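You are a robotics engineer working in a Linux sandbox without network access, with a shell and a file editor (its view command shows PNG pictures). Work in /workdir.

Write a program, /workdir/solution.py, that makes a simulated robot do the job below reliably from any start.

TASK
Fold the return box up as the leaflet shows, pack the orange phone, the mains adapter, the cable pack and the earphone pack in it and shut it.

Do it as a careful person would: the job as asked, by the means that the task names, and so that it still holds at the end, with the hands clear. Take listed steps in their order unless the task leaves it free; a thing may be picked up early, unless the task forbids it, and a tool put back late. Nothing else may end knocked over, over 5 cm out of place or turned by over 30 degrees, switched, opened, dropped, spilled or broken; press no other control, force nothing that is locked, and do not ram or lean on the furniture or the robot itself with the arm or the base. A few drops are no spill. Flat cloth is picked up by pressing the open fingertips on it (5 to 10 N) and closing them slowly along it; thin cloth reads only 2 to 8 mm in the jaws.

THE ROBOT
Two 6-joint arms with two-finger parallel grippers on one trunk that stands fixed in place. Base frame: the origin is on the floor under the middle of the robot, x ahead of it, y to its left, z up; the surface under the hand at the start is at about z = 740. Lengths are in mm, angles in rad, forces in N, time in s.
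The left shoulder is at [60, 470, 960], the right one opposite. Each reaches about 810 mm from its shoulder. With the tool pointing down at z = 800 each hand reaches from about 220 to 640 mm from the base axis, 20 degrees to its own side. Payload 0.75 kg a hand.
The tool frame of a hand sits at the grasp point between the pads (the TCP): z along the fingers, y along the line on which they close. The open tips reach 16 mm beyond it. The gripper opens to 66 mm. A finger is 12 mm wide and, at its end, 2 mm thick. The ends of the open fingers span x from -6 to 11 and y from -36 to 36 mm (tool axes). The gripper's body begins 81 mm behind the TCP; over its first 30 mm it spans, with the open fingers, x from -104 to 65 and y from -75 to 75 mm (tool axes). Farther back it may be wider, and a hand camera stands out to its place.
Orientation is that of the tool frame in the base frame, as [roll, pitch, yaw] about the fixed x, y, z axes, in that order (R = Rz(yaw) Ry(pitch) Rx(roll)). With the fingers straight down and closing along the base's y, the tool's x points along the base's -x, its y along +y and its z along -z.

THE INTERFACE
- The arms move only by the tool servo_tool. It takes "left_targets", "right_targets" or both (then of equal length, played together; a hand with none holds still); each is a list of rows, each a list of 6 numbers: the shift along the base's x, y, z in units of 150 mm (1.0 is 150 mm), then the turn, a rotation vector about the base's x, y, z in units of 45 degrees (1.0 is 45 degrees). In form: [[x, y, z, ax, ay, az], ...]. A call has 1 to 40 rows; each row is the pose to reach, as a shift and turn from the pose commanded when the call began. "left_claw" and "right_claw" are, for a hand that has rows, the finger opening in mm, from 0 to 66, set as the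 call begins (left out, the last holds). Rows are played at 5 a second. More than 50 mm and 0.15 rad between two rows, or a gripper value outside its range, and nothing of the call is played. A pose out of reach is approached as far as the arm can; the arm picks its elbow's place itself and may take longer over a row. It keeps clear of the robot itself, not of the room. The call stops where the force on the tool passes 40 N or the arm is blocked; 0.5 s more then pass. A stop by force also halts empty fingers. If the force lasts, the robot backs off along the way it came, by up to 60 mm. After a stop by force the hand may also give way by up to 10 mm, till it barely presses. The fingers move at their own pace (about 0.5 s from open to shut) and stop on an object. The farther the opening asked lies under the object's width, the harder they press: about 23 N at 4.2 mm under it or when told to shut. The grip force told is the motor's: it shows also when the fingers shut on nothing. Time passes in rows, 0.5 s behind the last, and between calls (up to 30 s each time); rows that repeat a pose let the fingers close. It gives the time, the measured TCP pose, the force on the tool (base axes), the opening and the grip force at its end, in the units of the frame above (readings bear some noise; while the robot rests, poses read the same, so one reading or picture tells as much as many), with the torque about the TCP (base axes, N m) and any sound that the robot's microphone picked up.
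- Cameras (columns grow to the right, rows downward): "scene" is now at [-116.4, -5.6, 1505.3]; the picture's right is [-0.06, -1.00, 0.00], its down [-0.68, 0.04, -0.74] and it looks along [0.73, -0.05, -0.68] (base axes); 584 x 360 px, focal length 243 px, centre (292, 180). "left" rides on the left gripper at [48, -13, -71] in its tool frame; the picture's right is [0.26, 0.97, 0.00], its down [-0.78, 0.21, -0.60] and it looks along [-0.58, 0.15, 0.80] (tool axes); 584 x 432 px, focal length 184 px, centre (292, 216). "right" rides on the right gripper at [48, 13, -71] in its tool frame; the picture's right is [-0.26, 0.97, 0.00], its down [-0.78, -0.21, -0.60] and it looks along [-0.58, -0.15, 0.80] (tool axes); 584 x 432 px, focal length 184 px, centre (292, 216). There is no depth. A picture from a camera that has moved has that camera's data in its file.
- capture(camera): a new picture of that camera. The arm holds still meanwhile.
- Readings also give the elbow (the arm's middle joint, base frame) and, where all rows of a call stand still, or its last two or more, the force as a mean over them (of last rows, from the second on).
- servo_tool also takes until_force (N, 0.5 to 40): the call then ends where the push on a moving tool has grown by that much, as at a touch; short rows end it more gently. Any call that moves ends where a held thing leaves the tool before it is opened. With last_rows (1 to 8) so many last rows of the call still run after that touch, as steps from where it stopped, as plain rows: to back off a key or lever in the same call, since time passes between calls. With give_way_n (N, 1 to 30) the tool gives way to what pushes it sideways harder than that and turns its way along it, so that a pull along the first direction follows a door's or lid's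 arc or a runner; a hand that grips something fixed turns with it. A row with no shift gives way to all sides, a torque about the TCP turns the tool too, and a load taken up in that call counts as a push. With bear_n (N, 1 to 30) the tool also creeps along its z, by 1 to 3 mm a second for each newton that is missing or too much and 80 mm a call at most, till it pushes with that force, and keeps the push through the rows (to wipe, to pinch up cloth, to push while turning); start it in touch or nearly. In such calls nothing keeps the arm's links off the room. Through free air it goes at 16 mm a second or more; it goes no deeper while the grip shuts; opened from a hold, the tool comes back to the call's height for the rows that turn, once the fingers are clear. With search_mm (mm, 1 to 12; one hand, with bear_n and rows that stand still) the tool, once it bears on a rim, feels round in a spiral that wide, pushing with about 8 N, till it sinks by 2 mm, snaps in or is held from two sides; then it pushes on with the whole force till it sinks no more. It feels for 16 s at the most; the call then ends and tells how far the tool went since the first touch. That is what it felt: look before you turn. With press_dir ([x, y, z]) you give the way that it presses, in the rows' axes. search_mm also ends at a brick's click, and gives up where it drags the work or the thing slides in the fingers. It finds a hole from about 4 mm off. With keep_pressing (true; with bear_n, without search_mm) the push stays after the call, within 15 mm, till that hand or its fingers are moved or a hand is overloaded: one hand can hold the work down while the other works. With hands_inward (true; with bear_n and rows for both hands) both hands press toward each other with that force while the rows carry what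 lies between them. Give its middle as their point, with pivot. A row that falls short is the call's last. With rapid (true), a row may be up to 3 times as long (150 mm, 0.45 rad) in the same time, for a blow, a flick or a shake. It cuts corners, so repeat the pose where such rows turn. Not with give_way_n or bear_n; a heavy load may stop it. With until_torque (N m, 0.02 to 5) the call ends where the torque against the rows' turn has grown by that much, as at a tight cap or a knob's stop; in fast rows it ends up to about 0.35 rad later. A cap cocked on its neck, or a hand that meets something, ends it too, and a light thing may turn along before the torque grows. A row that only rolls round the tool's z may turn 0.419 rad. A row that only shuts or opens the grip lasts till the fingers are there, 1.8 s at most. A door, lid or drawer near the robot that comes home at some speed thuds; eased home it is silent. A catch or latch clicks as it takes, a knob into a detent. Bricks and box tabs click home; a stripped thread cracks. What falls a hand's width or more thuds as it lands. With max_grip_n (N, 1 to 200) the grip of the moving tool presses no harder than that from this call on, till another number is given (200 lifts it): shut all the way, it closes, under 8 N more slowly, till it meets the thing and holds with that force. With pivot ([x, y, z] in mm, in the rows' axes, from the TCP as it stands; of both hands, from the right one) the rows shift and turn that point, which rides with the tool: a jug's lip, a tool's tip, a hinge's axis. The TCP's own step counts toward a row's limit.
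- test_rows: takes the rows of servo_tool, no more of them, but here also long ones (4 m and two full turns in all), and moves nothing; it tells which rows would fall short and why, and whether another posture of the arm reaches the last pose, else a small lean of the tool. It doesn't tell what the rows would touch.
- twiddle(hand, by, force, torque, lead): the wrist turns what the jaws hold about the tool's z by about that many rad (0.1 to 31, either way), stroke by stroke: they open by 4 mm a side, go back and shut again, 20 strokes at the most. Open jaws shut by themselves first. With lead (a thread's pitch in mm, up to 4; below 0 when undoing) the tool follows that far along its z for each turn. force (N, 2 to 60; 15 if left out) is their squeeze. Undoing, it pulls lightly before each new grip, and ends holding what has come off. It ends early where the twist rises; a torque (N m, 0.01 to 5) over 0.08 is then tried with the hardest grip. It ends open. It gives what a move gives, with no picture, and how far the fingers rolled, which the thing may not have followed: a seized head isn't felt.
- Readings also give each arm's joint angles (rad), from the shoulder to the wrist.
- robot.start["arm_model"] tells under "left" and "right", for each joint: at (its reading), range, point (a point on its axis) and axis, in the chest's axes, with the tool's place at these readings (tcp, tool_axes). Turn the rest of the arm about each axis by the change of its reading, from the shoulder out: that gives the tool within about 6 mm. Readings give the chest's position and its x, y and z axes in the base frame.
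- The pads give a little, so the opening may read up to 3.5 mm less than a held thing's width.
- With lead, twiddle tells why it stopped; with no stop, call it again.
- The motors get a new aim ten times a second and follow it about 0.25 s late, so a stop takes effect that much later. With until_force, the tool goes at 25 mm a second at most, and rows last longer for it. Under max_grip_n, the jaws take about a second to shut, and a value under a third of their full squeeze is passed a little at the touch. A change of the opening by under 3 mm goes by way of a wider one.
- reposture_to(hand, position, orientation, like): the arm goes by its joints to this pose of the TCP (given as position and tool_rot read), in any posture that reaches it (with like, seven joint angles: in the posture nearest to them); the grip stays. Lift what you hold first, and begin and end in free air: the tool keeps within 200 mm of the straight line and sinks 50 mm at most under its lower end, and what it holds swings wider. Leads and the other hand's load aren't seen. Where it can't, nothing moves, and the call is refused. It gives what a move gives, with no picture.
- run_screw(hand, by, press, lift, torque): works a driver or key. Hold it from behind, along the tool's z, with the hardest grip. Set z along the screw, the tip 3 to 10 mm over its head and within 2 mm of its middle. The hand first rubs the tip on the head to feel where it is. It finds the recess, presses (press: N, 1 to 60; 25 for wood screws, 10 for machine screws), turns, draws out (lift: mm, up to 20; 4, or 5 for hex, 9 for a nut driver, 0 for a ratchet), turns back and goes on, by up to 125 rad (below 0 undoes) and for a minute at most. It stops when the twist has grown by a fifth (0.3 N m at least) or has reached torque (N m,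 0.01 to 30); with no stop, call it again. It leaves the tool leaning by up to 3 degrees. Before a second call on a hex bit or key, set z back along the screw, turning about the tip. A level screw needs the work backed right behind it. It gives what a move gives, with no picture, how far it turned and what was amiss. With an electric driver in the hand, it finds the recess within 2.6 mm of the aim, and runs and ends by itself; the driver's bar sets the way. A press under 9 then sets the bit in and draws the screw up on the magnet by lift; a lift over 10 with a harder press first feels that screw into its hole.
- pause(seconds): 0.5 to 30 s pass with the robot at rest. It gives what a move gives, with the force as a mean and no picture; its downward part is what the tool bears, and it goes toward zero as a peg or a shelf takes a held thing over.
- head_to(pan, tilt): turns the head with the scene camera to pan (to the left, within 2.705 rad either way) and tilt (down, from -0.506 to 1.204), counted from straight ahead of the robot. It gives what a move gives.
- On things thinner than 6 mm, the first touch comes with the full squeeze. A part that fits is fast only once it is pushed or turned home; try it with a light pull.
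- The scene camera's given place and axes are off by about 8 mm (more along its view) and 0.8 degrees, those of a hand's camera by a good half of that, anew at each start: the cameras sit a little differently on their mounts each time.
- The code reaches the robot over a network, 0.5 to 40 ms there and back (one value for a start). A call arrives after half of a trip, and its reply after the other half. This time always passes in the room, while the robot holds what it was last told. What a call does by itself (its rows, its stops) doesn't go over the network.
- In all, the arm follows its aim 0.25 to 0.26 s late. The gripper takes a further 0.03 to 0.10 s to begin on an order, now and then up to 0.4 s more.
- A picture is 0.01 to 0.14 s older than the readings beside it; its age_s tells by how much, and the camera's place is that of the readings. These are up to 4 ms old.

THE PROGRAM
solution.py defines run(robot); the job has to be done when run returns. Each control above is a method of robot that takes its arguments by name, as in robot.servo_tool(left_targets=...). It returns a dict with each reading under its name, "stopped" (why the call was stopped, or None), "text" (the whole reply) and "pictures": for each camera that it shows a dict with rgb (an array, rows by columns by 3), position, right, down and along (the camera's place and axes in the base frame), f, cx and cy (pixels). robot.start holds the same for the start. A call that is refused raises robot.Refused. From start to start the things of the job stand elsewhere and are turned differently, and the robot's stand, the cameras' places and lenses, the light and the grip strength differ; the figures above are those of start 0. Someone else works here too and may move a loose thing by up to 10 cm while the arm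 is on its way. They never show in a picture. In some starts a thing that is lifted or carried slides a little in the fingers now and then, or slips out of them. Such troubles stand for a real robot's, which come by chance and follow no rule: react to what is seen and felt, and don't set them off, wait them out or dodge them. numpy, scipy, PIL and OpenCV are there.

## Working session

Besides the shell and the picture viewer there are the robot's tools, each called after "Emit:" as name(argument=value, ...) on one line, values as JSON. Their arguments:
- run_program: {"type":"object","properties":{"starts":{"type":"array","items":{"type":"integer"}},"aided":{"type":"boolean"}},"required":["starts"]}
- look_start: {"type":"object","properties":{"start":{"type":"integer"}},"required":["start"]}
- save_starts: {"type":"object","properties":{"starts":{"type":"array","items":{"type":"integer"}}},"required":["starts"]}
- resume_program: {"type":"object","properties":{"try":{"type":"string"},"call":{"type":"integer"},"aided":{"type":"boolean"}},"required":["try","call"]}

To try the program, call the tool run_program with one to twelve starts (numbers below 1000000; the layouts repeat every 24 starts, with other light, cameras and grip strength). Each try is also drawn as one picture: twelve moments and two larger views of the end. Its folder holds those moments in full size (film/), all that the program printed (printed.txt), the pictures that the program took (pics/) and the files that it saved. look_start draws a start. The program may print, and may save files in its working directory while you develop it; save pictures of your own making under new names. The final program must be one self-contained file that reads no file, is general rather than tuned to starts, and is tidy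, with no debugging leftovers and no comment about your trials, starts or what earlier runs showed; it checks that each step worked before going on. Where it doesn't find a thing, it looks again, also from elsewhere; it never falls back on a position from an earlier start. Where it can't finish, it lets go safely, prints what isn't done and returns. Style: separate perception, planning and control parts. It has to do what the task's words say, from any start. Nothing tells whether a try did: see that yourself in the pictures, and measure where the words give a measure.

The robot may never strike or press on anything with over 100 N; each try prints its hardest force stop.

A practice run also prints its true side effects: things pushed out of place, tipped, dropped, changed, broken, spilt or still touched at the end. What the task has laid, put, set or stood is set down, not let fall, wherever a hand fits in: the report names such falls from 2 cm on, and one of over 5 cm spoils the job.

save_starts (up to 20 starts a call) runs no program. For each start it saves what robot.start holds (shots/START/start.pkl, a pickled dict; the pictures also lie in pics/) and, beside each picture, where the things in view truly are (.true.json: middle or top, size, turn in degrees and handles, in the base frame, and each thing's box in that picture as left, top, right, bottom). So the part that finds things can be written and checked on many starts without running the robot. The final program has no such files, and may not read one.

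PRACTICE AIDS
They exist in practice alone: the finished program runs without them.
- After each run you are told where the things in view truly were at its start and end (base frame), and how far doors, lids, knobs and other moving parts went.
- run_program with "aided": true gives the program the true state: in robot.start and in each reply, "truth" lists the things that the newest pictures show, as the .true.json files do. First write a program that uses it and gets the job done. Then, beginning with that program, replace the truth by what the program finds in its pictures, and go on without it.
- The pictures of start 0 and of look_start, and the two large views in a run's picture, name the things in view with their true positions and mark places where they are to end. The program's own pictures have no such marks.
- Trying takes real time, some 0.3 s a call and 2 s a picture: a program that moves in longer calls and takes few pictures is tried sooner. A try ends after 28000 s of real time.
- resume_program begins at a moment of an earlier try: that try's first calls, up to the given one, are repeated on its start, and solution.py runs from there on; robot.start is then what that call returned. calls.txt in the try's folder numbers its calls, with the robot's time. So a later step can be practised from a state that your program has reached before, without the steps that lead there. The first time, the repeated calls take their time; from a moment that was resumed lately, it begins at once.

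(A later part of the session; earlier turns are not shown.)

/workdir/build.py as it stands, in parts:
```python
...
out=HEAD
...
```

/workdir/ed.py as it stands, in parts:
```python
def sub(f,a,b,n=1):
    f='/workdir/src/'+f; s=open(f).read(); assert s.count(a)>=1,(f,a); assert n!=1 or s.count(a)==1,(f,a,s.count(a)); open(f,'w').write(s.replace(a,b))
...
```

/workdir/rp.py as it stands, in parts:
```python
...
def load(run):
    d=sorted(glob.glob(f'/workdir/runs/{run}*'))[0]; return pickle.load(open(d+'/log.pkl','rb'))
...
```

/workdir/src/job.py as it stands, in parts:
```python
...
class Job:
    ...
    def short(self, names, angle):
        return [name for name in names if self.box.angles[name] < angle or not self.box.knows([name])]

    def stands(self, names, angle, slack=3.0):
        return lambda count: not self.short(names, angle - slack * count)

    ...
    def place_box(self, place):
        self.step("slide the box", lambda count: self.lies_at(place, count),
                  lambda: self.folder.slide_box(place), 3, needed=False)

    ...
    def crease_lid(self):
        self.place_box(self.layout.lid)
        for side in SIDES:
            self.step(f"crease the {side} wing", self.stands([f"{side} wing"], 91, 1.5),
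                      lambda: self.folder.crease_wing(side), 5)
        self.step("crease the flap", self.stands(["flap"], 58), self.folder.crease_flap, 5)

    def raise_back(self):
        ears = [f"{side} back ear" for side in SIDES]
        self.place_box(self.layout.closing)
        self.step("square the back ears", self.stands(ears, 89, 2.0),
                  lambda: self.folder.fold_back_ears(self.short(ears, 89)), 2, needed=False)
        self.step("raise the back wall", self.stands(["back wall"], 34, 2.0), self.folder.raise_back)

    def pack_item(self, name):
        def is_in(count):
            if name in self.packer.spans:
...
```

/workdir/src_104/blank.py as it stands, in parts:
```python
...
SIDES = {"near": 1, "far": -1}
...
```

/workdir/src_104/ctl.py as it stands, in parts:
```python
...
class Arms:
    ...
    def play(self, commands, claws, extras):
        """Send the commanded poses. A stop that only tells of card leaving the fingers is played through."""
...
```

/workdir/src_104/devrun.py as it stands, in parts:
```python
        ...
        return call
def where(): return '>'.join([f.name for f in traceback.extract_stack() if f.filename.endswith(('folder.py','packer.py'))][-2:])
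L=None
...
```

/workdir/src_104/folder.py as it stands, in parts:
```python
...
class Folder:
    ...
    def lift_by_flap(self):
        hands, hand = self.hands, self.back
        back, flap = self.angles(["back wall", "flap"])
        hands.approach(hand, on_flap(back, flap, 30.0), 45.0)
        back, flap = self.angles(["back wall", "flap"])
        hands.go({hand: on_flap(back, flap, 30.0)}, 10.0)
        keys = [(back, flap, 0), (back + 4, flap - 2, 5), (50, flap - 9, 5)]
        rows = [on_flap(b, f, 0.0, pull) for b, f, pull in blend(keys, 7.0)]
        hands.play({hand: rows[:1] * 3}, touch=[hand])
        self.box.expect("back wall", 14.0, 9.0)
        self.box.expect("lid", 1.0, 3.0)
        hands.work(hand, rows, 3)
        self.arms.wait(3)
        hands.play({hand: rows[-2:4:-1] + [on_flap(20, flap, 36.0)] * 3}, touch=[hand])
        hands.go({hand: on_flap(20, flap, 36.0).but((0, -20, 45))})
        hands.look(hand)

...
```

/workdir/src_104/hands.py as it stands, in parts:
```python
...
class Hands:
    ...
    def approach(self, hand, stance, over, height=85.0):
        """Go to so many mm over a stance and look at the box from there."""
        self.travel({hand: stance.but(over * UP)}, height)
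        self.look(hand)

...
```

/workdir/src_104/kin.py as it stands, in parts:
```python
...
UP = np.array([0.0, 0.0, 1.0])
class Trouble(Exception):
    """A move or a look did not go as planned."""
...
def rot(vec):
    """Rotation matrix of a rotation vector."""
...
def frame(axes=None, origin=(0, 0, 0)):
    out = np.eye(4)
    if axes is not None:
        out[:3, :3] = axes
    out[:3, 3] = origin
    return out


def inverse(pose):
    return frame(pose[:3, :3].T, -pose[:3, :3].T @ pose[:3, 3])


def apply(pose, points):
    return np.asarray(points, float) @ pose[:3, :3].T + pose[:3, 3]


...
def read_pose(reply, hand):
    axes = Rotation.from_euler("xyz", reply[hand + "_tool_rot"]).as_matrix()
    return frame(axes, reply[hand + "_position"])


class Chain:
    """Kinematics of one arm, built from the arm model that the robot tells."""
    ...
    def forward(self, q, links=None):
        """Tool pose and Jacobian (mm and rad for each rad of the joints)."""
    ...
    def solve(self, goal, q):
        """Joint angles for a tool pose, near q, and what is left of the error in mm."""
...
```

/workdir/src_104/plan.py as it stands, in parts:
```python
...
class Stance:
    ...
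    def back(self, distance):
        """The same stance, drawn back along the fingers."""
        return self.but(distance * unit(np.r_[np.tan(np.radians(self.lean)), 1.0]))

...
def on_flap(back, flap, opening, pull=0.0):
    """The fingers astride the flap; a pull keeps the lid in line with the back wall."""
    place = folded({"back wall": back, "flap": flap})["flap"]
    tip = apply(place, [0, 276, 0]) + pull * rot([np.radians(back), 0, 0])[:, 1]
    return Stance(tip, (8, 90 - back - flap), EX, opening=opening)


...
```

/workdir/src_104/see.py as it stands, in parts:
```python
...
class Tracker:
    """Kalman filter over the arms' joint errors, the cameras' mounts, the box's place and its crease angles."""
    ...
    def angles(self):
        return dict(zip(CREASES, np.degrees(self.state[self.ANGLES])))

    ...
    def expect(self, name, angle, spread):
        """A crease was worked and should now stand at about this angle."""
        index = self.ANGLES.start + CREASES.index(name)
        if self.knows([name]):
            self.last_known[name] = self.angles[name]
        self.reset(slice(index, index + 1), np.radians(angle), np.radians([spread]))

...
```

```bash
cd /workdir && awk '/== crease_lid/{f=1} f' runs/106_start416/out.txt | cut -c1-220 | head -60; cat tr.py; grep -n "def on_flap" -A22 src/plan.py
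```

```text
== crease_lid call 553 clock 818 [407 132 181.7] FW89? WT83 IW96 flap68 NS89 NFE90? NBE89 nw101 FS89 FFE90? FBE91? fw100?
- slide the box @553
  556l 83/0.87 e-4,-0,-0.1 grip_wall
  563s 353/0.88 e-3,1,-0.1 
- raise the back wall @563
  566l 85/0.85 e-4,0,-0.1 grip_wall
  571r 108/0.84 e-7,-2,0.1 lift_by_flap
  582r 94/0.63 e-7,-4,-0.2 IW98:96 flap38:66 lift_by_flap
  !! Trouble while trying to raise the back wall: the lid does not lift
  590s 353/0.78 e-3,-0,-0.5 
- raise the back wall @590
  593l 84/0.83 e-5,-0,-0.3 grip_wall
  598r 115/0.70 e-7,-2,-0.2 lift_by_flap
  609r 95/0.71 e-8,-3,0.1 lift_by_flap
  !! Trouble while trying to raise the back wall: the lid does not lift
  617s 353/0.78 e-3,-0,-0.4 
- raise the back wall @617
  620l 86/0.85 e-4,0,-0.4 grip_wall
  625r 121/0.73 e-6,-1,-0.3 lift_by_flap
  636r 100/0.72 e-8,-2,-0.0 flap37:61~3 lift_by_flap
  !! Trouble while trying to raise the back wall: the lid does not lift
  644s 355/0.79 e-4,-0,-0.3 NBE89:85 
- raise the back wall @644
  647l 85/0.84 e-5,0,-0.2 grip_wall
  652r 112/0.93 e-5,-2,0.0 flap38:42 lift_by_flap
  663r 134/0.77 e-7,-3,0.2 flap23:41 lift_by_flap
  !! Trouble while trying to raise the back wall: the lid does not lift
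  671s 354/0.84 e-4,-0,-0.3 
Traceback (most recent call last):
  File "/workdir/src/job.py", line 135, in raise_back
    self.step("raise the back wall", self.stands(["back wall"], 34, 2.0), self.folder.raise_back)
    ~~~~~~~~~^^^^^^^^^^^^^^^^^^^^^^^^^^^^^^^^^^^^^^^^^^^^^^^^^^^^^^^^^^^^^^^^^^^^^^^^^^^^^^^^^^^^
  File "/workdir/src/devrun.py", line 49, in step
    return _step(s,task,done,w,*a,**k)
  File "/workdir/src/job.py", line 42, in step
    raise Unfinished(f"could not {task}")
job.Unfinished: could not raise the back wall

END [389 -5 180.2] FW90? WT82 IW97? flap23 NS89? NFE90? NBE88 nw101 FS89? FFE90? FBE90? fw100
END ora[ -95. -314.    6.] mai[  68. -292.   10.] cab[-116.  355.    8.] ear[-225.  276.    8.]
"""tr.py RUN a b names: per-call tool pos in box frame"""
from rp import *
st,calls,looks=load(sys.argv[1]); a,b=int(sys.argv[2]),int(sys.argv[3]); h=sys.argv[4]; names=[n for n in CREASES if abbr(n) in sys.argv[5:] or n in sys.argv[5:]]
ch=Chain(pickle.load(open('/workdir/shots/0/start.pkl','rb')),h) if 'arm_model' not in st else Chain(st,h)
for n,name,w,r,ang,place in calls:
    if a<=n<=b and name!='capture':
        lk=[l for l in looks if l['n']<=n] or looks[:1]; lk=lk[-1]; s=lk.get('after',lk['snap']['state']); off=s[Tracker.JOINTS[h]]
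        q=ch.solve(read_pose(r,h),np.array(r[h+'_joint angles'])[ch.used])[0]; T=ch.forward(q+off)[0]
        est=frame(rot(UP*(s[38]-np.pi/2))@np.diag([lk['snap']['mirror'],1,1]),[*s[36:38],741.5]); e=est[:3,3]-lk['true'].place[:3,3]
        P=inverse(frame(place[:3,:3],place[:3,3]+e))@T; w_=r[h+'_gripper_width']
        tips=apply(P,[[4,-w_/2,16],[4,w_/2,16]]); F=place[:3,:3].T@np.array(r[h+'_contact_force'])
        print(n,w.split('>')[-1][:10],*[','.join(f'{x:.0f}' for x in t) for t in (tips if w_>3 else tips[:1])],f'w{w_:.0f} F',','.join(f'{x:.0f}' for x in F),'/'.join(f'{ang[k]:.0f}' for k in names),('t%.1f,%.1f'%tuple(apply(folded(ang)['inner wall'],[0,-176.3,0])[1:]) if 'inner wall' in names else ''),f'b{place[0,3]:.0f},{place[1,3]:.0f}')
200:def on_flap(back, flap, opening, pull=0.0):
201-    """The fingers astride the flap; a pull keeps the lid in line with the back wall."""
202-    place = folded({"back wall": back, "flap": flap})["flap"]
203-    tip = apply(place, [0, 276, 0]) + pull * rot([np.radians(back), 0, 0])[:, 1]
204-    return Stance(tip, (8, 90 - back - flap), EX, opening=opening)
205-
206-
207-def push_lid(keys, along=122.0):
208-    """Shut fingers push the lid's back through the given angles of the back wall and the lid."""
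209-    return [Stance(lid_point(b, l, 0, along, -5.0), (0, 44), EY) for b, l in blend(keys, 7.0)]
210-
211-
212-def tip_lid(wall, lid):
213-    """Raise the back wall and tip the lid over. Pushed high up, a bent lid would land its wings on the ears."""
214-    if lid > 30:
215-        keys = ((wall - 6, lid, 8), (92, lid, 8), (91, lid + 6, 30), (90, 62, 55), (89, 67, 55))
216-    else:
217-        keys = ((wall - 6, lid, 110), (92, 24, 110), (92, 30, 90), (91, 38, 90), (91, 45, 70), (90, 52, 55),
218-                (89, 67, 55))
219-    scale = np.array([1, 1, 0.4])
220-    return [push_lid([(b, l)], along)[0] for b, l, along in blend(keys * scale, 8.0) / scale]
221-
222-
```

```bash
cd /workdir && cat src/hands.py
```

```text
from ctl import *
from layout import *


class Hands:
    """Plays stances, given in the box's frame, on the two arms."""

    def __init__(self, arms, eyes):
        self.arms, self.eyes, self.box = arms, eyes, eyes.box
        self.level = {hand: 0.0 for hand in HANDS}
        self.stance = {}
        self.holder, self.press = None, np.zeros(3)

    def pose(self, hand, stance, place=None):
        arm = self.arms[hand]
        pose, arm.contact = stance.pose(self.box.place if place is None else place, hand)
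        return raised(pose, self.level[hand])

    def tip(self, hand):
        """Where the working fingertip is, in the box's frame."""
        arm = self.arms[hand]
        point = np.array([arm.contact[0], np.sign(arm.contact[1]) * arm.opening / 2, arm.contact[2]])
        return apply(inverse(self.box.place) @ arm.pose(), point) - self.level[hand] * UP

    def look(self, hand, shift=3.0):
        if self.eyes.look(hand, shift) is False:
            raise Trouble("the box is not where it was")

    def nudge(self, hand, shifts, claw=None, **options):
        self.arms.nudge(hand, np.array(shifts, float) @ self.box.place[:3, :3].T, claw, **options)

    def set_fingers(self, hand, opening, rows=3, **options):
        self.nudge(hand, np.zeros((rows, 3)), opening, **options)
        self.stance[hand] = self.stance[hand].but(opening=opening)

    def play(self, stances, rest=1, touch=()):
        """One row for each stance. A hand that holds the blank leans against the other's push."""
        stances = dict(stances)
        if self.holder and self.holder not in stances:
            (rows,), hold = stances.values(), self.stance[self.holder]
            stances[self.holder] = [hold.but(push=self.press - 0.7 * s.push * [1, 1, 0]) for s in rows]
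        count = max(len(row) for row in stances.values())
        cuts = [i for i in range(1, count) if any(row[i].opening != row[i - 1].opening for row in stances.values())]
        for first, end in zip([0] + cuts, cuts + [count]):
            part = {h: row[first:end] for h, row in stances.items()}
            paths = {h: [] if h == self.holder else [self.pose(h, s) for s in row] for h, row in part.items()}
            push = {h: [self.box.place[:3, :3] @ s.push for s in row] for h, row in part.items()}
            claws = {h: row[0].opening for h, row in part.items() if row[0].opening != self.stance[h].opening}
            self.stance.update({h: row[-1] for h, row in part.items()})
            self.arms.follow(paths, claws, push, touch, rest if end == count else 0)

    def work(self, hand, stances, group=4):
        """Play stances in touch with the card, with a short halt after every few."""
        for first in range(0, len(stances), group):
            self.play({hand: stances[first:first + group]}, rest=0, touch=[hand])

    def guide(self, hand, stances, press=14.0, shove=10.0):
        """Play row by row, and lean against whatever keeps the fingertip off its path."""
        arm, axes, extra = self.arms[hand], self.box.place[:3, :3], np.zeros(3)
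        for stance in stances:
            self.play({hand: [stance.but(push=stance.push + axes.T @ extra)]}, rest=0, touch=[hand])
            error = apply(arm.goal, arm.contact) - apply(arm.pose(), arm.contact)
            stiffness = np.linalg.inv(arm.compliance())
            if (extra + 0.6 * stiffness @ error)[2] < -press:
                error[2] = 0.0
            extra = np.clip(extra + 0.6 * stiffness @ error, [-shove, -shove, -press], [shove, shove, 4.0])

    def go(self, stances, speed=30.0, **options):
        claws = {h: s.opening for h, s in stances.items() if s.opening != self.stance[h].opening}
        self.stance.update(stances)
        self.arms.go({h: self.pose(h, s) for h, s in stances.items()}, speed, claws=claws, **options)

    def ease(self):
        """The holding hand lets up by degrees, so that it does not drag the blank."""
        arm, self.holder = self.arms[self.holder], None
        arm.settle()
        self.arms.follow({arm.hand: []}, push={arm.hand: [arm.push * part for part in (0.8, 0.6, 0.45, 0.3, 0.15, 0)]},
                         touch=[arm.hand], rest=5)

    def rise(self, hands, height):
        """Raise the hands till their lowest fingertips are at least that far over the table."""
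        if self.holder in hands:
            self.ease()
        lows = {h: apply(self.arms[h].goal, block(TIP_X, (-WIDE / 2, WIDE / 2), TIP_Z))[:, 2].min() for h in hands}
        lifts = {h: TABLE_Z + height - low for h, low in lows.items()}
        goals = {h: raised(self.arms[h].goal, lift) for h, lift in lifts.items() if lift > 1}
        if goals:
            self.arms.go(goals, 20.0)

    def travel(self, stances, height=85.0, speed=12.0):
        """Up, across and down again to the stances, without their push."""
        self.rise(stances, height)
        overs = {h: self.pose(h, s.but(max(0.0, height - s.tip[2]) * UP)) for h, s in stances.items()}
        self.arms.go(overs, claws={h: s.opening for h, s in stances.items()})
        self.stance.update(stances)
        if any(s.tip[2] < height for s in stances.values()):
            self.go(stances, speed)

    def approach(self, hand, stance, over, height=85.0):
        """Go to so many mm over a stance and look at the box from there."""
        self.travel({hand: stance.but(over * UP)}, height)
        self.look(hand)

    def land(self, stances, depth=16.0):
        """From just above, bring the fingertips down on what lies at the stances."""
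        self.go({h: s.but(7 * UP) for h, s in stances.items()}, 6.0)
        for hand in self.arms.touch_down(list(stances), depth):
            wanted = self.pose(hand, stances[hand])
            error = (apply(self.arms[hand].pose(), self.arms[hand].contact) - apply(wanted, self.arms[hand].contact))[2]
            if error + self.level[hand] > 9:
                raise Trouble("a finger came down on something")
            self.level[hand] = float(np.clip(self.level[hand] + error, -4, 4))

    def hold(self, hand, stance, press=23.0):
        """Press the blank down with one hand; the push stays till that hand is moved."""
        self.travel({hand: stance.but(22 * UP)})
        self.land({hand: stance})
        arm, push = self.arms[hand], 0.8 * press
        for _ in range(4):
            self.arms.follow({hand: []}, push={hand: -push * UP}, rest=2)
            lack = press - arm.force[2]
            if abs(lack) < 2.5:
                break
            push = min(push + 1.2 * lack, 2 * press)
        self.holder, self.press, self.stance[hand] = hand, arm.push, stance
        self.box.loosen(4.0)

    def park(self):
        """Take both hands out of the scene camera's way."""
        if self.holder:
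            self.rise([h for h in HANDS if h != self.holder], 100.0)
        self.rise(HANDS, 100.0)
        self.arms.go(PARKING, 45.0, claws={hand: WIDE for hand in HANDS}, max_grip_n=200)
        self.level = {hand: 0.0 for hand in HANDS}

    def withdraw(self):
        """After trouble: let go, draw both hands back along their fingers and park them."""
        self.holder, self.arms.carrying = None, False
        for _ in range(4):
            try:
                for arm in self.arms.arm.values():
                    arm.settle()
                    claws = {arm.hand: min(arm.opening + 10, WIDE)} if arm.grip > 3 and arm.opening > 1.5 else {}
                    self.arms.follow({arm.hand: []}, claws, touch=[arm.hand], rest=2, max_grip_n=200)
                    if arm.goal[2, 3] < TABLE_Z + 150:
                        self.arms.go({arm.hand: arm.goal @ frame(None, (0, 0, -45))}, 10.0)
                return self.park()
            except Trouble as trouble:
                print("While drawing back:", trouble)
```

```bash
cd /workdir && python tr.py 106_start416 567 584 right BW lid flap; echo; python tr.py 106_start416 597 611 right BW lid flap;  echo; grep -n "raise the back wall @" -A4 runs/106_start419/out.txt runs/106_start412/out.txt | cut -c1-160
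```

```text
567 grip_wall 48,463,229 48,397,229 w66 F 2,1,0 -0/-0/68  b381,0
568 grip_wall 47,462,229 47,396,229 w66 F 3,1,1 -1/0/68  b383,-2
569 lift_by_fl -0,278,79 -0,251,92 w30 F 3,2,4 -1/0/68  b384,-2
570 lift_by_fl 2,277,54 2,250,67 w30 F 1,1,4 -1/0/68  b384,-2
572 lift_by_fl 0,299,10 0,271,22 w31 F -0,11,8 -1/0/14  b391,7
573 lift_by_fl 0,298,15 w0 F 4,23,14 -1/-0/20  b396,15
574 lift_by_fl -3,270,27 w0 F 2,1,-6 -1/-0/38  b383,-0
575 lift_by_fl -1,253,85 w0 F -0,1,-7 -1/-0/38  b383,-1
576 lift_by_fl -2,219,132 w0 F 6,8,-1 -1/-0/38  b384,-1
577 lift_by_fl -0,190,160 w0 F 7,8,-0 -0/-0/38  b384,-1
578 lift_by_fl 0,188,161 w0 F 5,6,-2 -1/-0/38  b384,-2
579 lift_by_fl -1,251,83 w0 F -6,-5,-1 -1/-0/38  b384,-2
580 lift_by_fl -0,266,77 -0,230,79 w36 F 7,6,1 -1/-0/38  b384,-2
581 lift_by_fl 2,247,122 2,211,124 w36 F -1,1,-7 -1/-0/38  b385,-3
583  3,246,122 3,210,125 w36 F -2,-1,-6 -1/0/38  b385,-3
584  2,245,123 2,209,125 w36 F -2,-1,-5 -1/0/38  b385,-3

597 lift_by_fl 4,277,55 4,250,68 w30 F -2,-1,5 -0/0/38  b386,-4
599 lift_by_fl 1,278,11 1,251,23 w30 F -1,-1,4 -0/-0/21  b387,-4
600 lift_by_fl 2,267,14 w0 F 4,1,2 -0/-0/38  b387,-4
601 lift_by_fl 2,270,30 w0 F 1,1,-7 -0/-0/38  b387,-4
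602 lift_by_fl 2,253,87 w0 F 1,1,-7 -0/-0/38  b387,-4
603 lift_by_fl 2,223,135 w0 F 6,6,-1 -0/0/38  b387,-4
604 lift_by_fl 2,194,162 w0 F 7,9,-2 0/0/38  b387,-5
605 lift_by_fl 1,193,163 w0 F 5,7,-1 0/0/38  b387,-5
606 lift_by_fl 3,255,86 w0 F -6,-5,-1 0/0/38  b387,-5
607 lift_by_fl 2,270,78 2,234,81 w36 F 7,6,0 0/-0/38  b387,-5
608 lift_by_fl 2,246,124 2,210,127 w36 F 0,1,-7 0/-0/38  b387,-5
610  0,244,125 0,208,128 w36 F -1,-0,-6 0/-0/38  b387,-5
611  -0,243,126 -0,208,128 w36 F -1,-1,-5 0/-0/38  b387,-5

runs/106_start419/out.txt:78:- raise the back wall @548
runs/106_start419/out.txt-79-  551l 77/0.81 e-6,1,0.1 grip_wall
runs/106_start419/out.txt-80-  556r 88/0.93 e-8,1,0.4 lift_by_flap
runs/106_start419/out.txt-81-  567r 78/0.97 e-9,-2,0.2 BW-0?:13 lift_by_flap
runs/106_start419/out.txt-82-  586s 370/0.91 e-7,1,-0.1 BW41:36 lid7:13 NBE90?:89 
--
runs/106_start412/out.txt:80:- raise the back wall @543
runs/106_start412/out.txt-81-  546l 80/0.84 e-4,2,-0.0 grip_wall
runs/106_start412/out.txt-82-  551r 84/0.93 e-5,1,0.4 lift_by_flap
runs/106_start412/out.txt-83-  562r 81/0.96 e-5,-2,0.5 BW-0?:12 flap64:65 lift_by_flap
runs/106_start412/out.txt-84-  581s 370/0.89 e-4,0,0.2 BW43:39 lid7:12 NBE89?:88 
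```

```bash
cd /workdir && cat > t23.py <<'EOF'
from rp import *
import os
for d in sorted(glob.glob('runs/106_*')+glob.glob('runs/103_*')):
    st,calls,looks=pickle.load(open(d+'/log.pkl','rb'))
    lk=[l for l in looks if l['where'].endswith('lift_by_flap')][0]; h=lk['camera']; n0=lk['n']
    ch=Chain(pickle.load(open('/workdir/shots/0/start.pkl','rb')),h) if 'arm_model' not in st else Chain(st,h)
    s=lk.get('after',lk['snap']['state']); off=s[Tracker.JOINTS[h]]; out=[]
    est=frame(rot(UP*(s[38]-np.pi/2))@np.diag([lk['snap']['mirror'],1,1]),[*s[36:38],741.5]); e=est[:3,3]-lk['true'].place[:3,3]
    for n,name,w,r,ang,place in calls:
        if n0<n<=n0+6 and name=='servo_tool':
            q=ch.solve(read_pose(r,h),np.array(r[h+'_joint angles'])[ch.used])[0]; T=ch.forward(q+off)[0]
            P=inverse(frame(place[:3,:3],place[:3,3]+e))@T; t=apply(P,[4,0,16])
            out.append(f"{t[1]:.0f},{t[2]:.0f} w{r[h+'_gripper_width']:.1f} g{r[h+'_finger_force']:.0f} {ang['back wall']:.0f}/{ang['flap']:.0f}")
    print(os.path.basename(d)[-3:],' | '.join(out))
EOF
python t23.py
```

```text
154 267,13 w30.0 g0 -0/68 | 266,14 w2.0 g21 -0/67 | 266,27 w2.0 g22 -0/65 | 255,83 w2.0 g21 -0/62 | 230,135 w2.0 g22 -0/59 | 203,163 w2.0 g21 -0/56
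309 267,13 w29.9 g0 -0/69 | 265,14 w1.9 g25 -0/68 | 265,27 w1.9 g25 -0/65 | 254,81 w1.9 g25 -0/63 | 228,134 w1.9 g25 -0/59 | 204,161 w1.9 g25 -0/57
318 267,14 w30.0 g0 -0/69 | 267,14 w2.0 g34 -0/68 | 266,28 w2.0 g32 -0/66 | 254,81 w2.0 g33 -0/63 | 228,134 w2.0 g33 -0/60 | 203,161 w2.0 g33 -0/57
319 267,15 w30.1 g0 -0/68 | 267,14 w1.8 g33 -0/66 | 267,27 w1.8 g33 -0/64 | 255,81 w1.8 g33 -0/61 | 228,133 w1.8 g33 -0/58 | 204,161 w1.8 g33 -0/56
320 266,14 w29.9 g0 0/68 | 266,14 w1.7 g34 0/68 | 266,28 w1.7 g33 0/64 | 254,82 w1.7 g32 0/62 | 227,133 w1.7 g33 0/58 | 203,161 w2.0 g33 0/55
321 265,15 w29.9 g0 -0/70 | 266,14 w2.1 g21 -0/70 | 266,26 w2.1 g21 -0/67 | 254,83 w2.1 g21 -0/65 | 228,135 w2.1 g21 -0/62 | 204,164 w2.1 g21 -0/59
322 267,13 w30.0 g0 0/70 | 266,14 w2.0 g21 0/68 | 266,29 w2.0 g21 0/66 | 255,83 w2.0 g22 0/64 | 229,134 w2.0 g21 0/60 | 205,160 w2.0 g22 0/58
323 267,14 w29.5 g0 -0/69 | 266,14 w2.0 g28 -0/68 | 266,28 w2.0 g28 -0/65 | 255,81 w2.0 g28 -0/63 | 229,133 w2.0 g28 -0/59 | 204,161 w2.0 g28 -0/57
324 266,14 w30.0 g0 -0/70 | 266,14 w1.9 g29 -0/69 | 266,28 w1.9 g28 -0/66 | 254,83 w1.9 g28 -0/64 | 229,134 w1.9 g29 -0/60 | 204,161 w1.9 g29 -0/59
325 266,13 w29.4 g0 -0/66 | 266,14 w1.9 g33 -0/65 | 266,27 w1.9 g33 -0/62 | 254,82 w1.9 g33 -0/59 | 228,133 w1.9 g33 -0/56 | 204,162 w1.9 g33 -0/54
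408 267,14 w30.0 g0 -0/68 | 266,14 w2.0 g22 -0/67 | 267,27 w2.0 g22 -0/65 | 255,82 w2.0 g22 -0/62 | 230,135 w2.0 g22 -0/58 | 206,162 w2.0 g22 -0/56
409 268,12 w30.5 g0 -1/70 | 265,13 w2.0 g23 -1/69 | 265,28 w2.0 g23 -1/67 | 254,80 w2.0 g23 -1/65 | 229,132 w2.0 g23 -1/62 | 206,160 w2.0 g23 -1/60
410 266,15 w29.6 g0 0/69 | 266,15 w1.7 g34 0/68 | 266,28 w1.7 g33 0/65 | 254,84 w1.7 g33 0/62 | 228,134 w1.7 g33 0/58 | 204,162 w1.7 g33 0/57
411 267,14 w29.9 g0 -0/68 | 266,14 w2.0 g30 -0/68 | 265,27 w2.0 g30 -0/65 | 254,82 w2.0 g30 -0/62 | 229,133 w2.0 g30 -0/59 | 205,160 w2.0 g30 -0/57
412 266,15 w30.0 g0 -0/67 | 267,15 w2.0 g25 -0/67 | 266,28 w2.0 g25 -0/64 | 255,82 w2.0 g26 -0/61 | 229,134 w2.0 g25 -0/58 | 205,161 w2.0 g25 -0/56
413 266,14 w29.7 g0 -0/70 | 266,14 w1.8 g33 -0/69 | 265,28 w1.8 g33 -0/66 | 253,81 w1.8 g33 -0/64 | 227,133 w1.8 g33 -0/60 | 204,160 w1.8 g33 -0/58
414 267,13 w30.0 g0 -0/70 | 266,13 w2.0 g23 -0/69 | 266,27 w2.0 g23 -0/68 | 255,83 w2.0 g23 -0/65 | 230,133 w2.0 g23 -0/62 | 205,162 w2.0 g23 -0/59
415 268,14 w29.9 g0 0/67 | 267,14 w2.0 g21 0/65 | 267,28 w2.0 g21 0/63 | 256,83 w2.0 g21 0/60 | 230,134 w2.0 g21 0/57 | 206,162 w2.0 g22 0/56
416 285,16 w31.2 g4 -1/14 | 298,15 w0.0 g28 -1/20 | 270,27 w0.0 g26 -1/38 | 253,85 w0.0 g26 -1/38 | 219,132 w0.0 g26 -1/38 | 190,160 w0.0 g26 -0/38
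417 267,13 w30.0 g0 0/70 | 266,13 w1.7 g33 0/69 | 266,27 w1.7 g33 0/66 | 254,81 w1.7 g33 0/64 | 228,132 w1.7 g33 0/61 | 203,161 w1.7 g33 0/59
418 267,15 w30.0 g0 0/68 | 267,15 w1.7 g33 0/67 | 267,27 w1.7 g33 0/65 | 256,80 w1.7 g33 0/62 | 229,134 w1.7 g33 0/58 | 205,160 w2.0 g33 0/55
419 267,15 w30.0 g0 -0/69 | 266,15 w1.7 g33 -0/68 | 266,28 w1.7 g33 -0/65 | 255,84 w1.7 g33 -0/63 | 228,136 w1.7 g33 -0/59 | 205,163 w1.7 g34 -0/57
```

```bash
cd /workdir && grep -n "def back" -B2 -A6 src/plan.py; grep -n "def expect" -A14 src/see.py; grep -n "def mistrust" -A12 src/see.py; python tr.py 106_start418 334 352 left FW WT IW; grep -n "click" runs/106_start418/out.txt | cut -c1-200
```

```text
28-        return other
29-
30:    def back(self, distance):
31-        """The same stance, drawn back along the fingers."""
32-        return self.but(distance * unit(np.r_[np.tan(np.radians(self.lean)), 1.0]))
33-
34-    def pose(self, place, hand):
35-        """The tool's pose in the base frame, with the blank's frame at place, and the tip in tool axes."""
36-        axes, tip = place[:3, :3], apply(place, self.tip)
--
221-
222-
223:def backstop(end):
224-    """Both fingertips stand against the front wall (-1) or the back wall (1) from outside."""
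225-    return Stance((0, end * 81, 28), (0, end * 38), EY, opening=WIDE)
226-
227-
228-def spanning(inner, outer, push=0.0):
229-    """The fingertips at two points of the box's middle plane, the outer one toward the front."""
278:    def expect(self, name, angle, spread):
279-        """A crease was worked and should now stand at about this angle."""
280-        index = self.ANGLES.start + CREASES.index(name)
281-        if self.knows([name]):
282-            self.last_known[name] = self.angles[name]
283-        self.reset(slice(index, index + 1), np.radians(angle), np.radians([spread]))
284-
285-    def mistrust(self):
286-        """The work was broken off: the creases that were not seen since may still be as they were."""
287-        for name, angle in self.angles.items():
288-            if not self.knows([name]):
289-                former = self.last_known[name]
290-                self.expect(name, (angle + former) / 2, max(abs(angle - former) / 4 + 8, self.spread(name)))
291-
292-    def loosen(self, shift):
285:    def mistrust(self):
286-        """The work was broken off: the creases that were not seen since may still be as they were."""
287-        for name, angle in self.angles.items():
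288-            if not self.knows([name]):
289-                former = self.last_known[name]
290-                self.expect(name, (angle + former) / 2, max(abs(angle - former) / 4 + 8, self.spread(name)))
291-
292-    def loosen(self, shift):
293-        """The box may have slid by about so many mm, and its creases and the joints' errors may have crept."""
294-        self.doubt[self.PLACE, self.PLACE] += np.diag(np.square([shift, shift, shift / 170]))
295-        self.doubt[:12, :12] += np.diag(np.tile([0.0004] * 3 + [0.0012] * 3, 2) ** 2)
296-        creeping = [angle > 3 and FIRM < self.spread(name) < 3.5 for name, angle in self.angles.items()]
297-        self.doubt[self.ANGLES, self.ANGLES] += np.diag(np.radians(1.5) ** 2 * np.array(creeping))
334 draw_tabs -2,-45,6 -2,-77,8 w32 F 1,1,5 90/97/56 t-46.5,6.8 b433,4
335 draw_tabs -1,-51,2 -1,-77,4 w25 F 7,-7,2 89/89/73 t-52.9,5.6 b433,4
336 draw_tabs 0,-50,3 -0,-76,4 w26 F 13,-11,5 89/89/72 t-51.7,6.0 b433,4
337 draw_tabs 0,-53,3 0,-75,4 w23 F -19,18,-5 89/87/76 t-53.9,5.5 b433,4
338 draw_tabs 1,-60,3 0,-79,4 w18 F 8,-7,-0 90/70/107 t-65.2,5.2 b434,4
339 draw_tabs 1,-60,3 1,-78,4 w18 F -5,5,-5 90/70/107 t-65.2,5.2 b434,4
340 draw_tabs 1,-63,7 1,-77,8 w14 F -16,14,-6 90/70/107 t-65.1,5.2 b434,4
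341 draw_tabs 2,-66,7 1,-75,8 w9 F -19,18,-12 90/71/109 t-67.5,5.0 b433,5
342 draw_tabs 1,-65,14 1,-76,15 w11 F 10,-9,3 90/76/102 t-66.3,4.4 b433,5
343 draw_tabs 1,-66,14 0,-75,15 w9 F -8,8,-7 90/78/103 t-67.5,4.2 b433,5
344 drag_tabs 1,-66,14 0,-75,15 w9 F -16,14,0 90/78/102 t-67.5,4.1 b433,5
345 drag_tabs 1,-65,15 1,-76,15 w11 F -9,9,-6 90/78/101 t-66.5,4.2 b433,6
346 drag_tabs 1,-66,2 1,-76,3 w10 F 13,-11,23 90/83/97 t-66.9,3.6 b433,5
347 drag_tabs 1,-65,2 1,-76,3 w10 F 16,-15,19 90/83/97 t-66.9,3.6 b433,5
348 seat_tabs 1,-65,3 1,-82,4 w17 F 13,-11,0 90/83/96 t-66.4,3.6 b434,5
349  2,-65,3 1,-82,4 w17 F 11,-10,1 89/83/96 t-66.4,3.7 b434,5
350  2,-61,43 2,-78,44 w17 F 1,-2,-6 89/83/96 t-66.4,3.7 b434,5
351  2,-61,45 2,-78,46 w17 F -5,4,-6 89/83/96 t-66.4,3.7 b434,5
352  2,-61,46 2,-78,47 w17 F -5,4,-5 89/83/96 t-66.4,3.7 b434,5
58:  !346 heard click, click seat_tabs>drag_tabs
```

```bash
cd /workdir && cat src/ctl.py
```

```text
import re
from kin import *

ROW_UNITS = np.array([150.0] * 3 + [np.pi / 4] * 3)
STIFFNESS = np.array([140.0, 380.0, 320.0, 20.0, 55.0, 15.0])


class Arm:
    """One soft arm: what it reads, what it was told, and how far it trails."""

    def __init__(self, start, hand):
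        self.hand = hand
        self.chain = Chain(start, hand)
        self.offsets = np.zeros(6)
        self.q = self.chain.zero.copy()
        self.read(start)
        self.slip = np.zeros(6)
        self.contact = np.array([4.0, 0.0, 16.0])
        self.trail = np.r_[np.zeros(6), np.ones(6), 2.9, 1.5, 10.0, 10.0]
        self.doubt = np.diag(np.r_[[4.0] * 3, [0.01] * 3, [0.5, 0.2, 0.3, 0.6, 0.6, 0.6], 0.8, 1.5, 15, 15] ** 2)
        self.told = self.command(self.q, self.slip)
        self.goal = self.pose()
        self.push = np.zeros(3)
        self.free = True

    def read(self, reply):
        h = self.hand
        self.q, _ = self.chain.solve(read_pose(reply, h), np.array(reply[h + "_joint angles"])[self.chain.used])
        self.opening = reply[h + "_gripper_width"]
        self.force = np.array(reply[h + "_contact_force"])
        self.grip = reply[h + "_finger_force"]

    def pose(self):
        """Best estimate of where the tool truly is."""
        return self.chain.forward(self.q + self.offsets)[0]

    def recalibrate(self, offsets):
        """Take new joint errors without moving the arm."""
        q = self.chain.solve(self.goal, self.q + self.offsets)[0] - self.offsets
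        self.offsets = offsets.copy()
        self.goal = self.chain.forward(q + offsets)[0]

    def shapes(self):
        """The hand's and the arm's convex parts in the base frame."""
        links = []
        tool, _ = self.chain.forward(self.q + self.offsets, links)
        joints, cube = [*links[0][[1, 2, 4]], apply(tool, [0, 0, -160])], block((-32, 32), (-32, 32), (-32, 32))
        return ([apply(tool, part) for part in hand_parts(self.opening)]
                + [np.vstack([a + cube, b + cube]) for a, b in zip(joints, joints[1:])])

    def compliance(self):
        """How far the tool gives way, in mm for each newton."""
        jac = self.chain.forward(self.q)[1][:3]
        return jac @ np.diag(1e-3 / STIFFNESS) @ jac.T

    def weight_torques(self, q):
        links = []
        tool, jac = self.chain.forward(q, links)
        points, axes = links
        masses = ((0.8, (points[1] + points[2]) / 2, 1), (0.7, (points[2] + points[4]) / 2, 3),
                  (0.2, points[4], 4), (0.75, apply(tool, [-5, 0, -110]), 5))
        torques = np.zeros(6)
        for mass, centre, last in masses:
            torques[:last + 1] -= 9.81e-3 * mass * np.cross(axes, centre - points)[:last + 1, 2]
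        return torques, tool, jac

    def lead_terms(self, q, slip):
        """How the command must lead the joints at q, as a linear map of the trail figures."""
        torques, tool, jac = self.weight_torques(q)
        friction = np.array([3, 6, 3, 4, 5, 4]) + np.array([0, 2, 1.7, 0, 0, 0]) * np.abs(torques)
        joints = np.c_[np.diag(friction * slip), -np.diag(torques)[:, 1:5]] * 1e-3
        return joints, tool, jac

    def command(self, q, slip, push=np.zeros(3)):
        """The pose to tell so that the joints come to q and the tool presses with push."""
        joints, tool, jac = self.lead_terms(q, slip)
        wrench = np.r_[push, np.cross(tool[:3, :3] @ self.contact, push)]
        lead = joints @ self.trail[6:] + jac.T @ wrench * 1e-3 / STIFFNESS
        return displaced(self.chain.forward(q + lead)[0], self.trail[:6])

    def learn(self, moved):
        """Refine the trail figures from a move that ended in free air."""
        joints, _, jac = self.lead_terms(self.q, self.slip)
        terms = np.c_[np.eye(6), jac @ joints]
        error = difference(self.told, self.command(self.q, self.slip))
        band = np.array([3, 16, 9, 4, 5, 4]) * 1e-3
        loose = np.where(np.abs(moved) > 0.02, 0.15, 1.0) * band
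        noise = jac @ np.diag(loose ** 2) @ jac.T + np.diag(np.r_[[0.5] * 3, [0.004] * 3] ** 2)
        self.doubt[:6, :6] += np.diag(np.r_[[0.4] * 3, [0.001] * 3] ** 2)
        gain = self.doubt @ terms.T @ np.linalg.inv(terms @ self.doubt @ terms.T + noise)
        self.trail += gain @ error
        self.doubt -= gain @ terms @ self.doubt

    def settle(self):
        """Take the place where the tool rests as its goal."""
        self.goal = frame(self.goal[:3, :3], self.pose()[:3, 3])

    def lose_track(self):
        """After a stop the arm is told to stay where it is."""
        self.slip = np.zeros(6)
        self.told = self.command(self.q, self.slip)
        self.doubt[:6, :6] += np.diag(np.r_[[3.0] * 3, [0.01] * 3] ** 2)
        self.goal, self.push, self.free = self.pose(), np.zeros(3), False


def line(start, goal, speed=30.0):
    """Poses from start to goal, one for each row, speed in mm a row."""
    step = difference(goal, start)
    count = int(max(np.linalg.norm(step[:3]) / speed, np.linalg.norm(step[3:]) / min(0.11, speed / 100))) + 1
    return [displaced(start, step * (i + 1) / count) for i in range(count)]


class Arms:
    """Plays paths of true tool poses on both arms."""

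    def __init__(self, robot):
        self.robot = robot
        self.arm = {h: Arm(robot.start, h) for h in HANDS}
        self.carrying, self.heard = False, ""

    def __getitem__(self, hand):
        return self.arm[hand]

    def follow(self, paths, claws=None, push=None, touch=(), rest=1, **extras):
        """Play the paths together. Hands in touch, or with a push, end against something."""
        push = push or {}
        count = max([len(p) for p in paths.values()] + [1]) + rest
        commands, moved = {}, {}
        for hand in paths:
            arm = self.arm[hand]
            path = [arm.chain.within_reach(pose, arm.contact) for pose in paths[hand]] or [arm.goal]
            path += [path[-1]] * (count - len(path))
            pushes = np.atleast_2d(np.array(push.get(hand, np.zeros(3)), float))
            q, slip, commands[hand] = arm.q.copy(), arm.slip.copy(), []
            if not arm.free:
                q = arm.chain.solve(arm.goal, q + arm.offsets)[0] - arm.offsets
            marks = q.copy()
            for i, pose in enumerate(path):
                solved, miss = arm.chain.solve(pose, q + arm.offsets)
                if miss > 1.0:
                    raise Trouble(f"the {hand} hand cannot reach {pose[:3, 3].round()}")
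                change = solved - arm.offsets - q
                marks = np.where(change * slip < 0, q, marks)
                slip = np.clip(slip + change / 0.002, -1, 1)
                q = q + change
                wanted = pushes[min(i, len(pushes) - 1)]
                force = wanted if i else (arm.push + wanted) / 2 if count > 1 else wanted
                commands[hand].append(arm.command(q, slip, force))
            moved[hand] = (q - marks, slip, path[-1], wanted)
        self.play(commands, claws or {}, extras)
        for hand, (travel, slip, goal, wanted) in moved.items():
            arm = self.arm[hand]
            arm.slip, arm.goal, arm.push = slip, goal, wanted
            arm.free = hand not in touch and not wanted.any()
            if arm.free and np.linalg.norm(arm.force) < 26:
                arm.learn(travel)

    def take(self, reply):
        for arm in self.arm.values():
            arm.read(reply)
        self.heard += str(reply.get("heard") or "")

    def wait(self, seconds):
        self.take(self.robot.pause(seconds=seconds))

    def play(self, commands, claws, extras):
        """Send the commanded poses. A stop that only tells of card leaving the fingers is played through."""
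        for hand in commands:
            commands[hand] = [self.arm[hand].told] + commands[hand]
        dense = {hand: [] for hand in commands}
        for i in range(1, len(next(iter(commands.values())))):
            steps = {h: difference(c[i], c[i - 1]) for h, c in commands.items()}
            parts = int(max(max(np.linalg.norm(s[:3]) / 49, np.linalg.norm(s[3:]) / 0.147) for s in steps.values())) + 1
            for hand, step in steps.items():
                dense[hand] += [displaced(commands[hand][i - 1], step * (k + 1) / parts) for k in range(parts)]
        first = 0
        while first < len(next(iter(dense.values()))):
            call, count = dict(extras), 40
            for hand, poses in dense.items():
                turns = [np.linalg.norm(difference(p, self.arm[hand].told)[3:]) for p in poses[first:first + 40]]
                count = min([count] + [i for i, turn in enumerate(turns) if turn > 2.6])
            for hand, poses in dense.items():
                arm, chunk = self.arm[hand], poses[first:first + count]
                call[hand + "_targets"] = [(difference(p, arm.told) / ROW_UNITS).tolist() for p in chunk]
                arm.told = chunk[-1]
                if hand in claws and first == 0:
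                    call[hand + "_claw"] = float(claws[hand])
            try:
                reply = self.robot.servo_tool(**call)
            except self.robot.Refused as refusal:
                reply = {**self.robot.pause(seconds=0.5), "stopped": f"refused: {refusal}"}
            self.take(reply)
            stopped = reply["stopped"]
            if stopped:
                for hand in dense:
                    self.arm[hand].lose_track()
                if "left the tool" in stopped and not self.carrying:
                    row = re.search(r"in row (\d+)", stopped)
                    first += int(row.group(1)) - 1 if row else 0
                    left_over = {h: poses[min(first, len(poses) - 1):] for h, poses in dense.items()}
                    return self.play(left_over, claws, extras)
                raise Trouble(stopped)
            first += count

    def nudge(self, hand, shifts, claw=None, **extras):
        """Shift the commanded pose as it stands, so that a press on something lasts."""
        arm = self.arm[hand]
        rows = [displaced(arm.told, np.r_[shift, 0, 0, 0][:6]) for shift in shifts]
        self.play({hand: rows}, {} if claw is None else {hand: claw}, extras)
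        arm.free = False

    def go(self, goals, speed=30.0, **options):
        self.follow({h: line(self.arm[h].goal, g, speed) for h, g in goals.items()}, **options)

    def touch_down(self, hands, depth=25.0):
        """Lower the hands in short steps until each rests on something; tell which do."""
        first = {h: self.arm[h].goal[2, 3] for h in hands}
        steps = {h: float(np.clip(3.5 / np.linalg.inv(self.arm[h].compliance())[2, 2], 1.2, 3.0)) for h in hands}
        moving, landed, lags = list(hands), [], {h: [] for h in hands}
        while moving:
            self.follow({h: [raised(self.arm[h].goal, -steps[h])] for h in moving},
                        touch=moving, rest=0)
            for hand in list(moving):
                arm = self.arm[hand]
                lags[hand].append((arm.pose()[2, 3] - arm.goal[2, 3], arm.force[2]))
                lag, force = np.array(lags[hand]).T
                if len(lag) > 2 and lag[-1] - lag[-3] > 1.4 * steps[hand] and force[-1] > 9.5:
                    landed.append(hand)
                if hand in landed or first[hand] - arm.goal[2, 3] > depth:
                    moving.remove(hand)
        for hand in landed:
            self.arm[hand].settle()
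        return landed
```

```bash
cd /workdir && python - <<'EOF'
from ed import *
sub('folder.py','''        hands.approach(hand, on_flap(back, flap, 30.0), 45.0)
''','''        hands.approach(hand, on_flap(back, flap, 30.0).back(48.0), 0.0)
''')
sub('folder.py','''        hands.play({hand: rows[:1] * 3}, touch=[hand])
''','''        hands.play({hand: rows[:1] * 3}, touch=[hand])
        if self.arms[hand].opening < 0.8:
            self.box.expect("flap", 40.0, 20.0)
            self.tops.pop("flap", None)
            raise Trouble("the flap is not in the grip")
''')
sub('job.py','''    def raise_back(self):
        ears = [f"{side} back ear" for side in SIDES]
''','''    def raise_back(self):
        def work():
            if self.box.angles["back wall"] < 9 and self.short(["flap"], 50):
                self.crease_lid()
                self.place_box(self.layout.closing)
            self.folder.raise_back()

        ears = [f"{side} back ear" for side in SIDES]
''')
sub('job.py','''self.stands(["back wall"], 34, 2.0), self.folder.raise_back)''','''self.stands(["back wall"], 34, 2.0), work)''')
EOF
grep -n "KNOWN" src/see.py | head -3; sed -n 1,200p src/devrun.py | head -130; grep -n "^==" runs/106_start416/out.txt | cut -c1-60
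```

```text
241:    KNOWN = 6.0
271:        return all(self.spread(name) < self.KNOWN for name in names)
422:        names = [n for n in carried_by(name) if n == name or self.spread(n) < self.KNOWN]
from devjob import *
from see import FIRM
import job as J, eyes as E, things, copy, traceback
np.set_printoptions(precision=1,suppress=True,linewidth=250)
class Log:
    def __init__(s,robot): s.r=robot; s.start=robot.start; s.Refused=robot.Refused; s.n=0; s.B=TrueBox(); s.B.update(robot.start); s.calls=[]; s.looks=[]; s.clock=0; s.last=robot.start
    def __getattr__(s,name):
        f=getattr(s.r,name)
        def call(**kw):
            r=f(**kw); s.n+=1; s.B.update(r); s.clock=r.get('clock',s.clock); s.last=r
            s.calls.append((s.n,name,where(),{k:v for k,v in r.items() if k not in('pictures','text','truth')},dict(s.B.angles),s.B.place))
            if r.get('stopped'): say(f'  !{s.n} STOP',r['stopped'][:90],where())
            if r.get('heard'): say(f'  !{s.n} heard',r['heard'],where())
            if 'out of reach' in r.get('text',''): say(f'  !{s.n} OOR',[x for x in r['text'].split('\n') if 'out of reach' in x][0][-110:],where())
            return r
        return call
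def where(): return '>'.join([f.name for f in traceback.extract_stack() if f.filename.endswith(('folder.py','packer.py'))][-2:])
L=None
def diff(box):
    B=L.B
    if B.place is None: return ''
    d=box.place[:2,3]-B.place[:2,3]; a=np.degrees(np.cross(B.place[:3,1],box.place[:3,1])[2]); out=[f'e{d[0]:.0f},{d[1]:.0f},{a:.1f}']
    for n,v in box.angles.items():
        t=B.angles[n]; sp=box.spread(n)
        if abs(v-t-ERR.get(n,0))>4 or sp>box.KNOWN and not UNK.get(n) or abs(t-SHOWN.get(n,0))>2.5 or UNK.get(n) and sp<box.KNOWN: out.append(f"{abbr(n)}{t:.0f}{'' if n in B.seen else '?'}:{v:.0f}"+(f'~{sp:.0f}' if sp>3 else '')); SHOWN[n]=t; ERR[n]=v-t; UNK[n]=sp>box.KNOWN
    return ' '.join(out)
SHOWN,ERR,UNK={},{},{}
_take,_follow,_search,_step,_held=E.Eyes.take,E.Eyes.follow_box,E.Eyes.search,J.Job.step,E.Eyes.see_held
def take(s,camera):
    b=s.box; snap=dict(mounts=b.mounts,edge=b.outline.table_edge,state=b.state.copy(),doubt=b.doubt.copy(),mirror=b.mirror,greys=dict(b.greys),fits=dict(b.finger_fits),items=dict(s.items),arms={h:(a.q,a.offsets,a.opening,a.free) for h,a in s.arms.arm.items()})
    v=_take(s,camera); p=dict(L.last['pictures'][camera]); p['rgb']=cv2.imencode('.png',p['rgb'])[1]
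    L.looks.append(dict(n=L.n,camera=camera,snap=snap,pic=p,true=copy.deepcopy(L.B),where=where())); return v
def follow(s,view,shift):
    s.box.note=None; r=_follow(s,view,shift); L.looks[-1].update(shift=shift,after=s.box.state.copy()); f=s.box.fit
    say(f"  {L.n}{view.camera[0]} {f.count}/{f.share:.2f}{ {True:'',False:' FAIL',None:' none'}[r]}",diff(s.box),where().split('>')[-1]); return r
def ierr(name,P):
    t=L.B.items.get(name)
    if not t or P is None: return str(P is not None)
    yaw=np.radians(t['yaw']+90*(t['size'][1]>t['size'][0])); a=(np.degrees(heading(P[:3,0])-yaw)+90)%180-90; d=P[:2,3]-t['centre'][:2]
    return f"{t['centre']} t{t['tilt']} e{d[0]:.0f},{d[1]:.0f},{a:.0f}".replace('.0','')
def search(s,view,name,within=True):
    r=_search(s,view,name,within); t=L.B.items.get(name)
    if view.camera!='scene' or not r or (t and np.linalg.norm(s.items[name][:2,3]-t['centre'][:2])>18): say('    item',name[:5],view.camera[0],ierr(name,s.items[name]) if r else 'NOT FOUND',getattr(view,'note',''))
    return r
def held(s,hand,name,pose):
    r=_held(s,hand,name,pose); say('    held',name[:5],'guess',ierr(name,pose),f'z{pose[2,3]+ITEMS[name][2]/2:.0f} slid',r); return r
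def step(s,task,done,work,*a,**k):
    def w(): say(f'- {task} @{L.n}'); work()
    return _step(s,task,done,w,*a,**k)
E.Eyes.take,E.Eyes.follow_box,E.Eyes.search,J.Job.step,E.Eyes.see_held=take,follow,search,step,held
import packer as PK; PK.print=lambda *a: say('   ',*a,'true',apply(inverse(L.B.place),L.B.items[a[1]]['centre']).round(1))
_insp=J.Folder.inspect_lid
def insp(s): _insp(s); say(f'    lid gap {s.lid_gap:.1f} true',round(180-L.B.angles['lid']-L.B.angles['back wall'],1),'lid' in L.B.seen)
J.Folder.inspect_lid=insp
import hands as H; J.print=H.print=lambda *a: say('  !!',*a)
def attach(job,r): job.arms.robot=job.eyes.robot=r
def make(last=None,extra=None):
    def run(robot):
        global L
        L=Log(robot); stages=list(J.Job.STAGES); first=0; SHOWN.clear(); ERR.clear(); UNK.clear()
        if os.path.exists('/workdir/from.txt'):
            r,name,*loose=open('/workdir/from.txt').read().split()
            job,L.n,L.B=pickle.load(open(glob.glob('/workdir/runs/'+r+'*')[0]+f'/{name}.snap','rb')); attach(job,L); job.box.__dict__.setdefault('last_known',job.box.angles); job.packer.__dict__.setdefault('spans',{}); job.folder.__dict__.setdefault('lid_gap',180.); job.eyes.__dict__.setdefault('last_seen',{}); job.eyes.__dict__.setdefault('ruled_out',{}); job.folder.rolled=float(loose[1]) if loose[1:] else 0.0; job.box.greys={k:(g if isinstance(g,tuple) else (g,0.)) for k,g in job.box.greys.items()}; first=stages.index(name)+1
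            if first>stages.index('fold_front'): [job.box.expect(k,a,FIRM/2) for k,a in LOCKED.items()]
            if loose:
                L.n=int(loose[0]); c=[c for c in pickle.load(open(glob.glob('/workdir/runs/'+r+'*')[0]+'/log.pkl','rb'))[1] if c[0]<=L.n][-1]; L.B.angles=dict(c[4]); L.B.place=c[5]; L.B.update(robot.start); job.hands.holder=None; J.Job.keep_blank=lambda *a: None
                for a in job.arms.arm.values(): a.read(robot.start); a.lose_track()
                for k,a in L.B.angles.items(): job.box.expect(k,a,3.0)
                job.box.moved_to(L.B.place,10.)
                if name=='fold_ears': job.folder.doubt_front()
                job.review()
        else: job=J.Job(L)
        try:
            for name in stages[first:stages.index(last)+1 if last else None]:
                getattr(job,name)()
                if name=='get_ready': say('edge',round(job.layout.edge),'home',job.layout.home[0,3],'lid',job.layout.lid[0,3])
                say('==',name,'call',L.n,f'clock {L.clock:.0f}',L.B if L.B.place is not None else '')
                attach(job,None); pickle.dump((job,L.n,L.B),open(f'{name}.snap','wb')); attach(job,L)
            if extra: extra(job,L)
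        except Exception: say(traceback.format_exc(-3))
        finally:
            if L.B.place is not None: say('END',L.B); say('END',*[f"{n[:3]}{apply(inverse(L.B.place),t['centre']).round()}" for n,t in L.B.items.items() if n in ITEMS])
            st={k:v for k,v in robot.start.items()}; pickle.dump((st,L.calls,L.looks),open('log.pkl','wb'))
            if 'truth' in robot.start and 'dry' not in os.getcwd(): robot.head_to(pan=2.0,tilt=-0.5)
    return run
13:== get_ready call 27 clock 42 [416 -26 156.2] 
26:== make_room call 57 clock 87 [416 -26 156.2] 
30:== place_blank call 74 clock 114 [418 4 178.4] 
42:== fold_sides call 180 clock 279 [422 1 177.7] NS84? NFE-
57:== fold_ears call 286 clock 437 [423 1 177.3] NS84? NFE84
66:== fold_front call 390 clock 566 [427 5 176.9] FW89? WT83
86:== crease_lid call 553 clock 818 [407 132 181.7] FW89? WT
```

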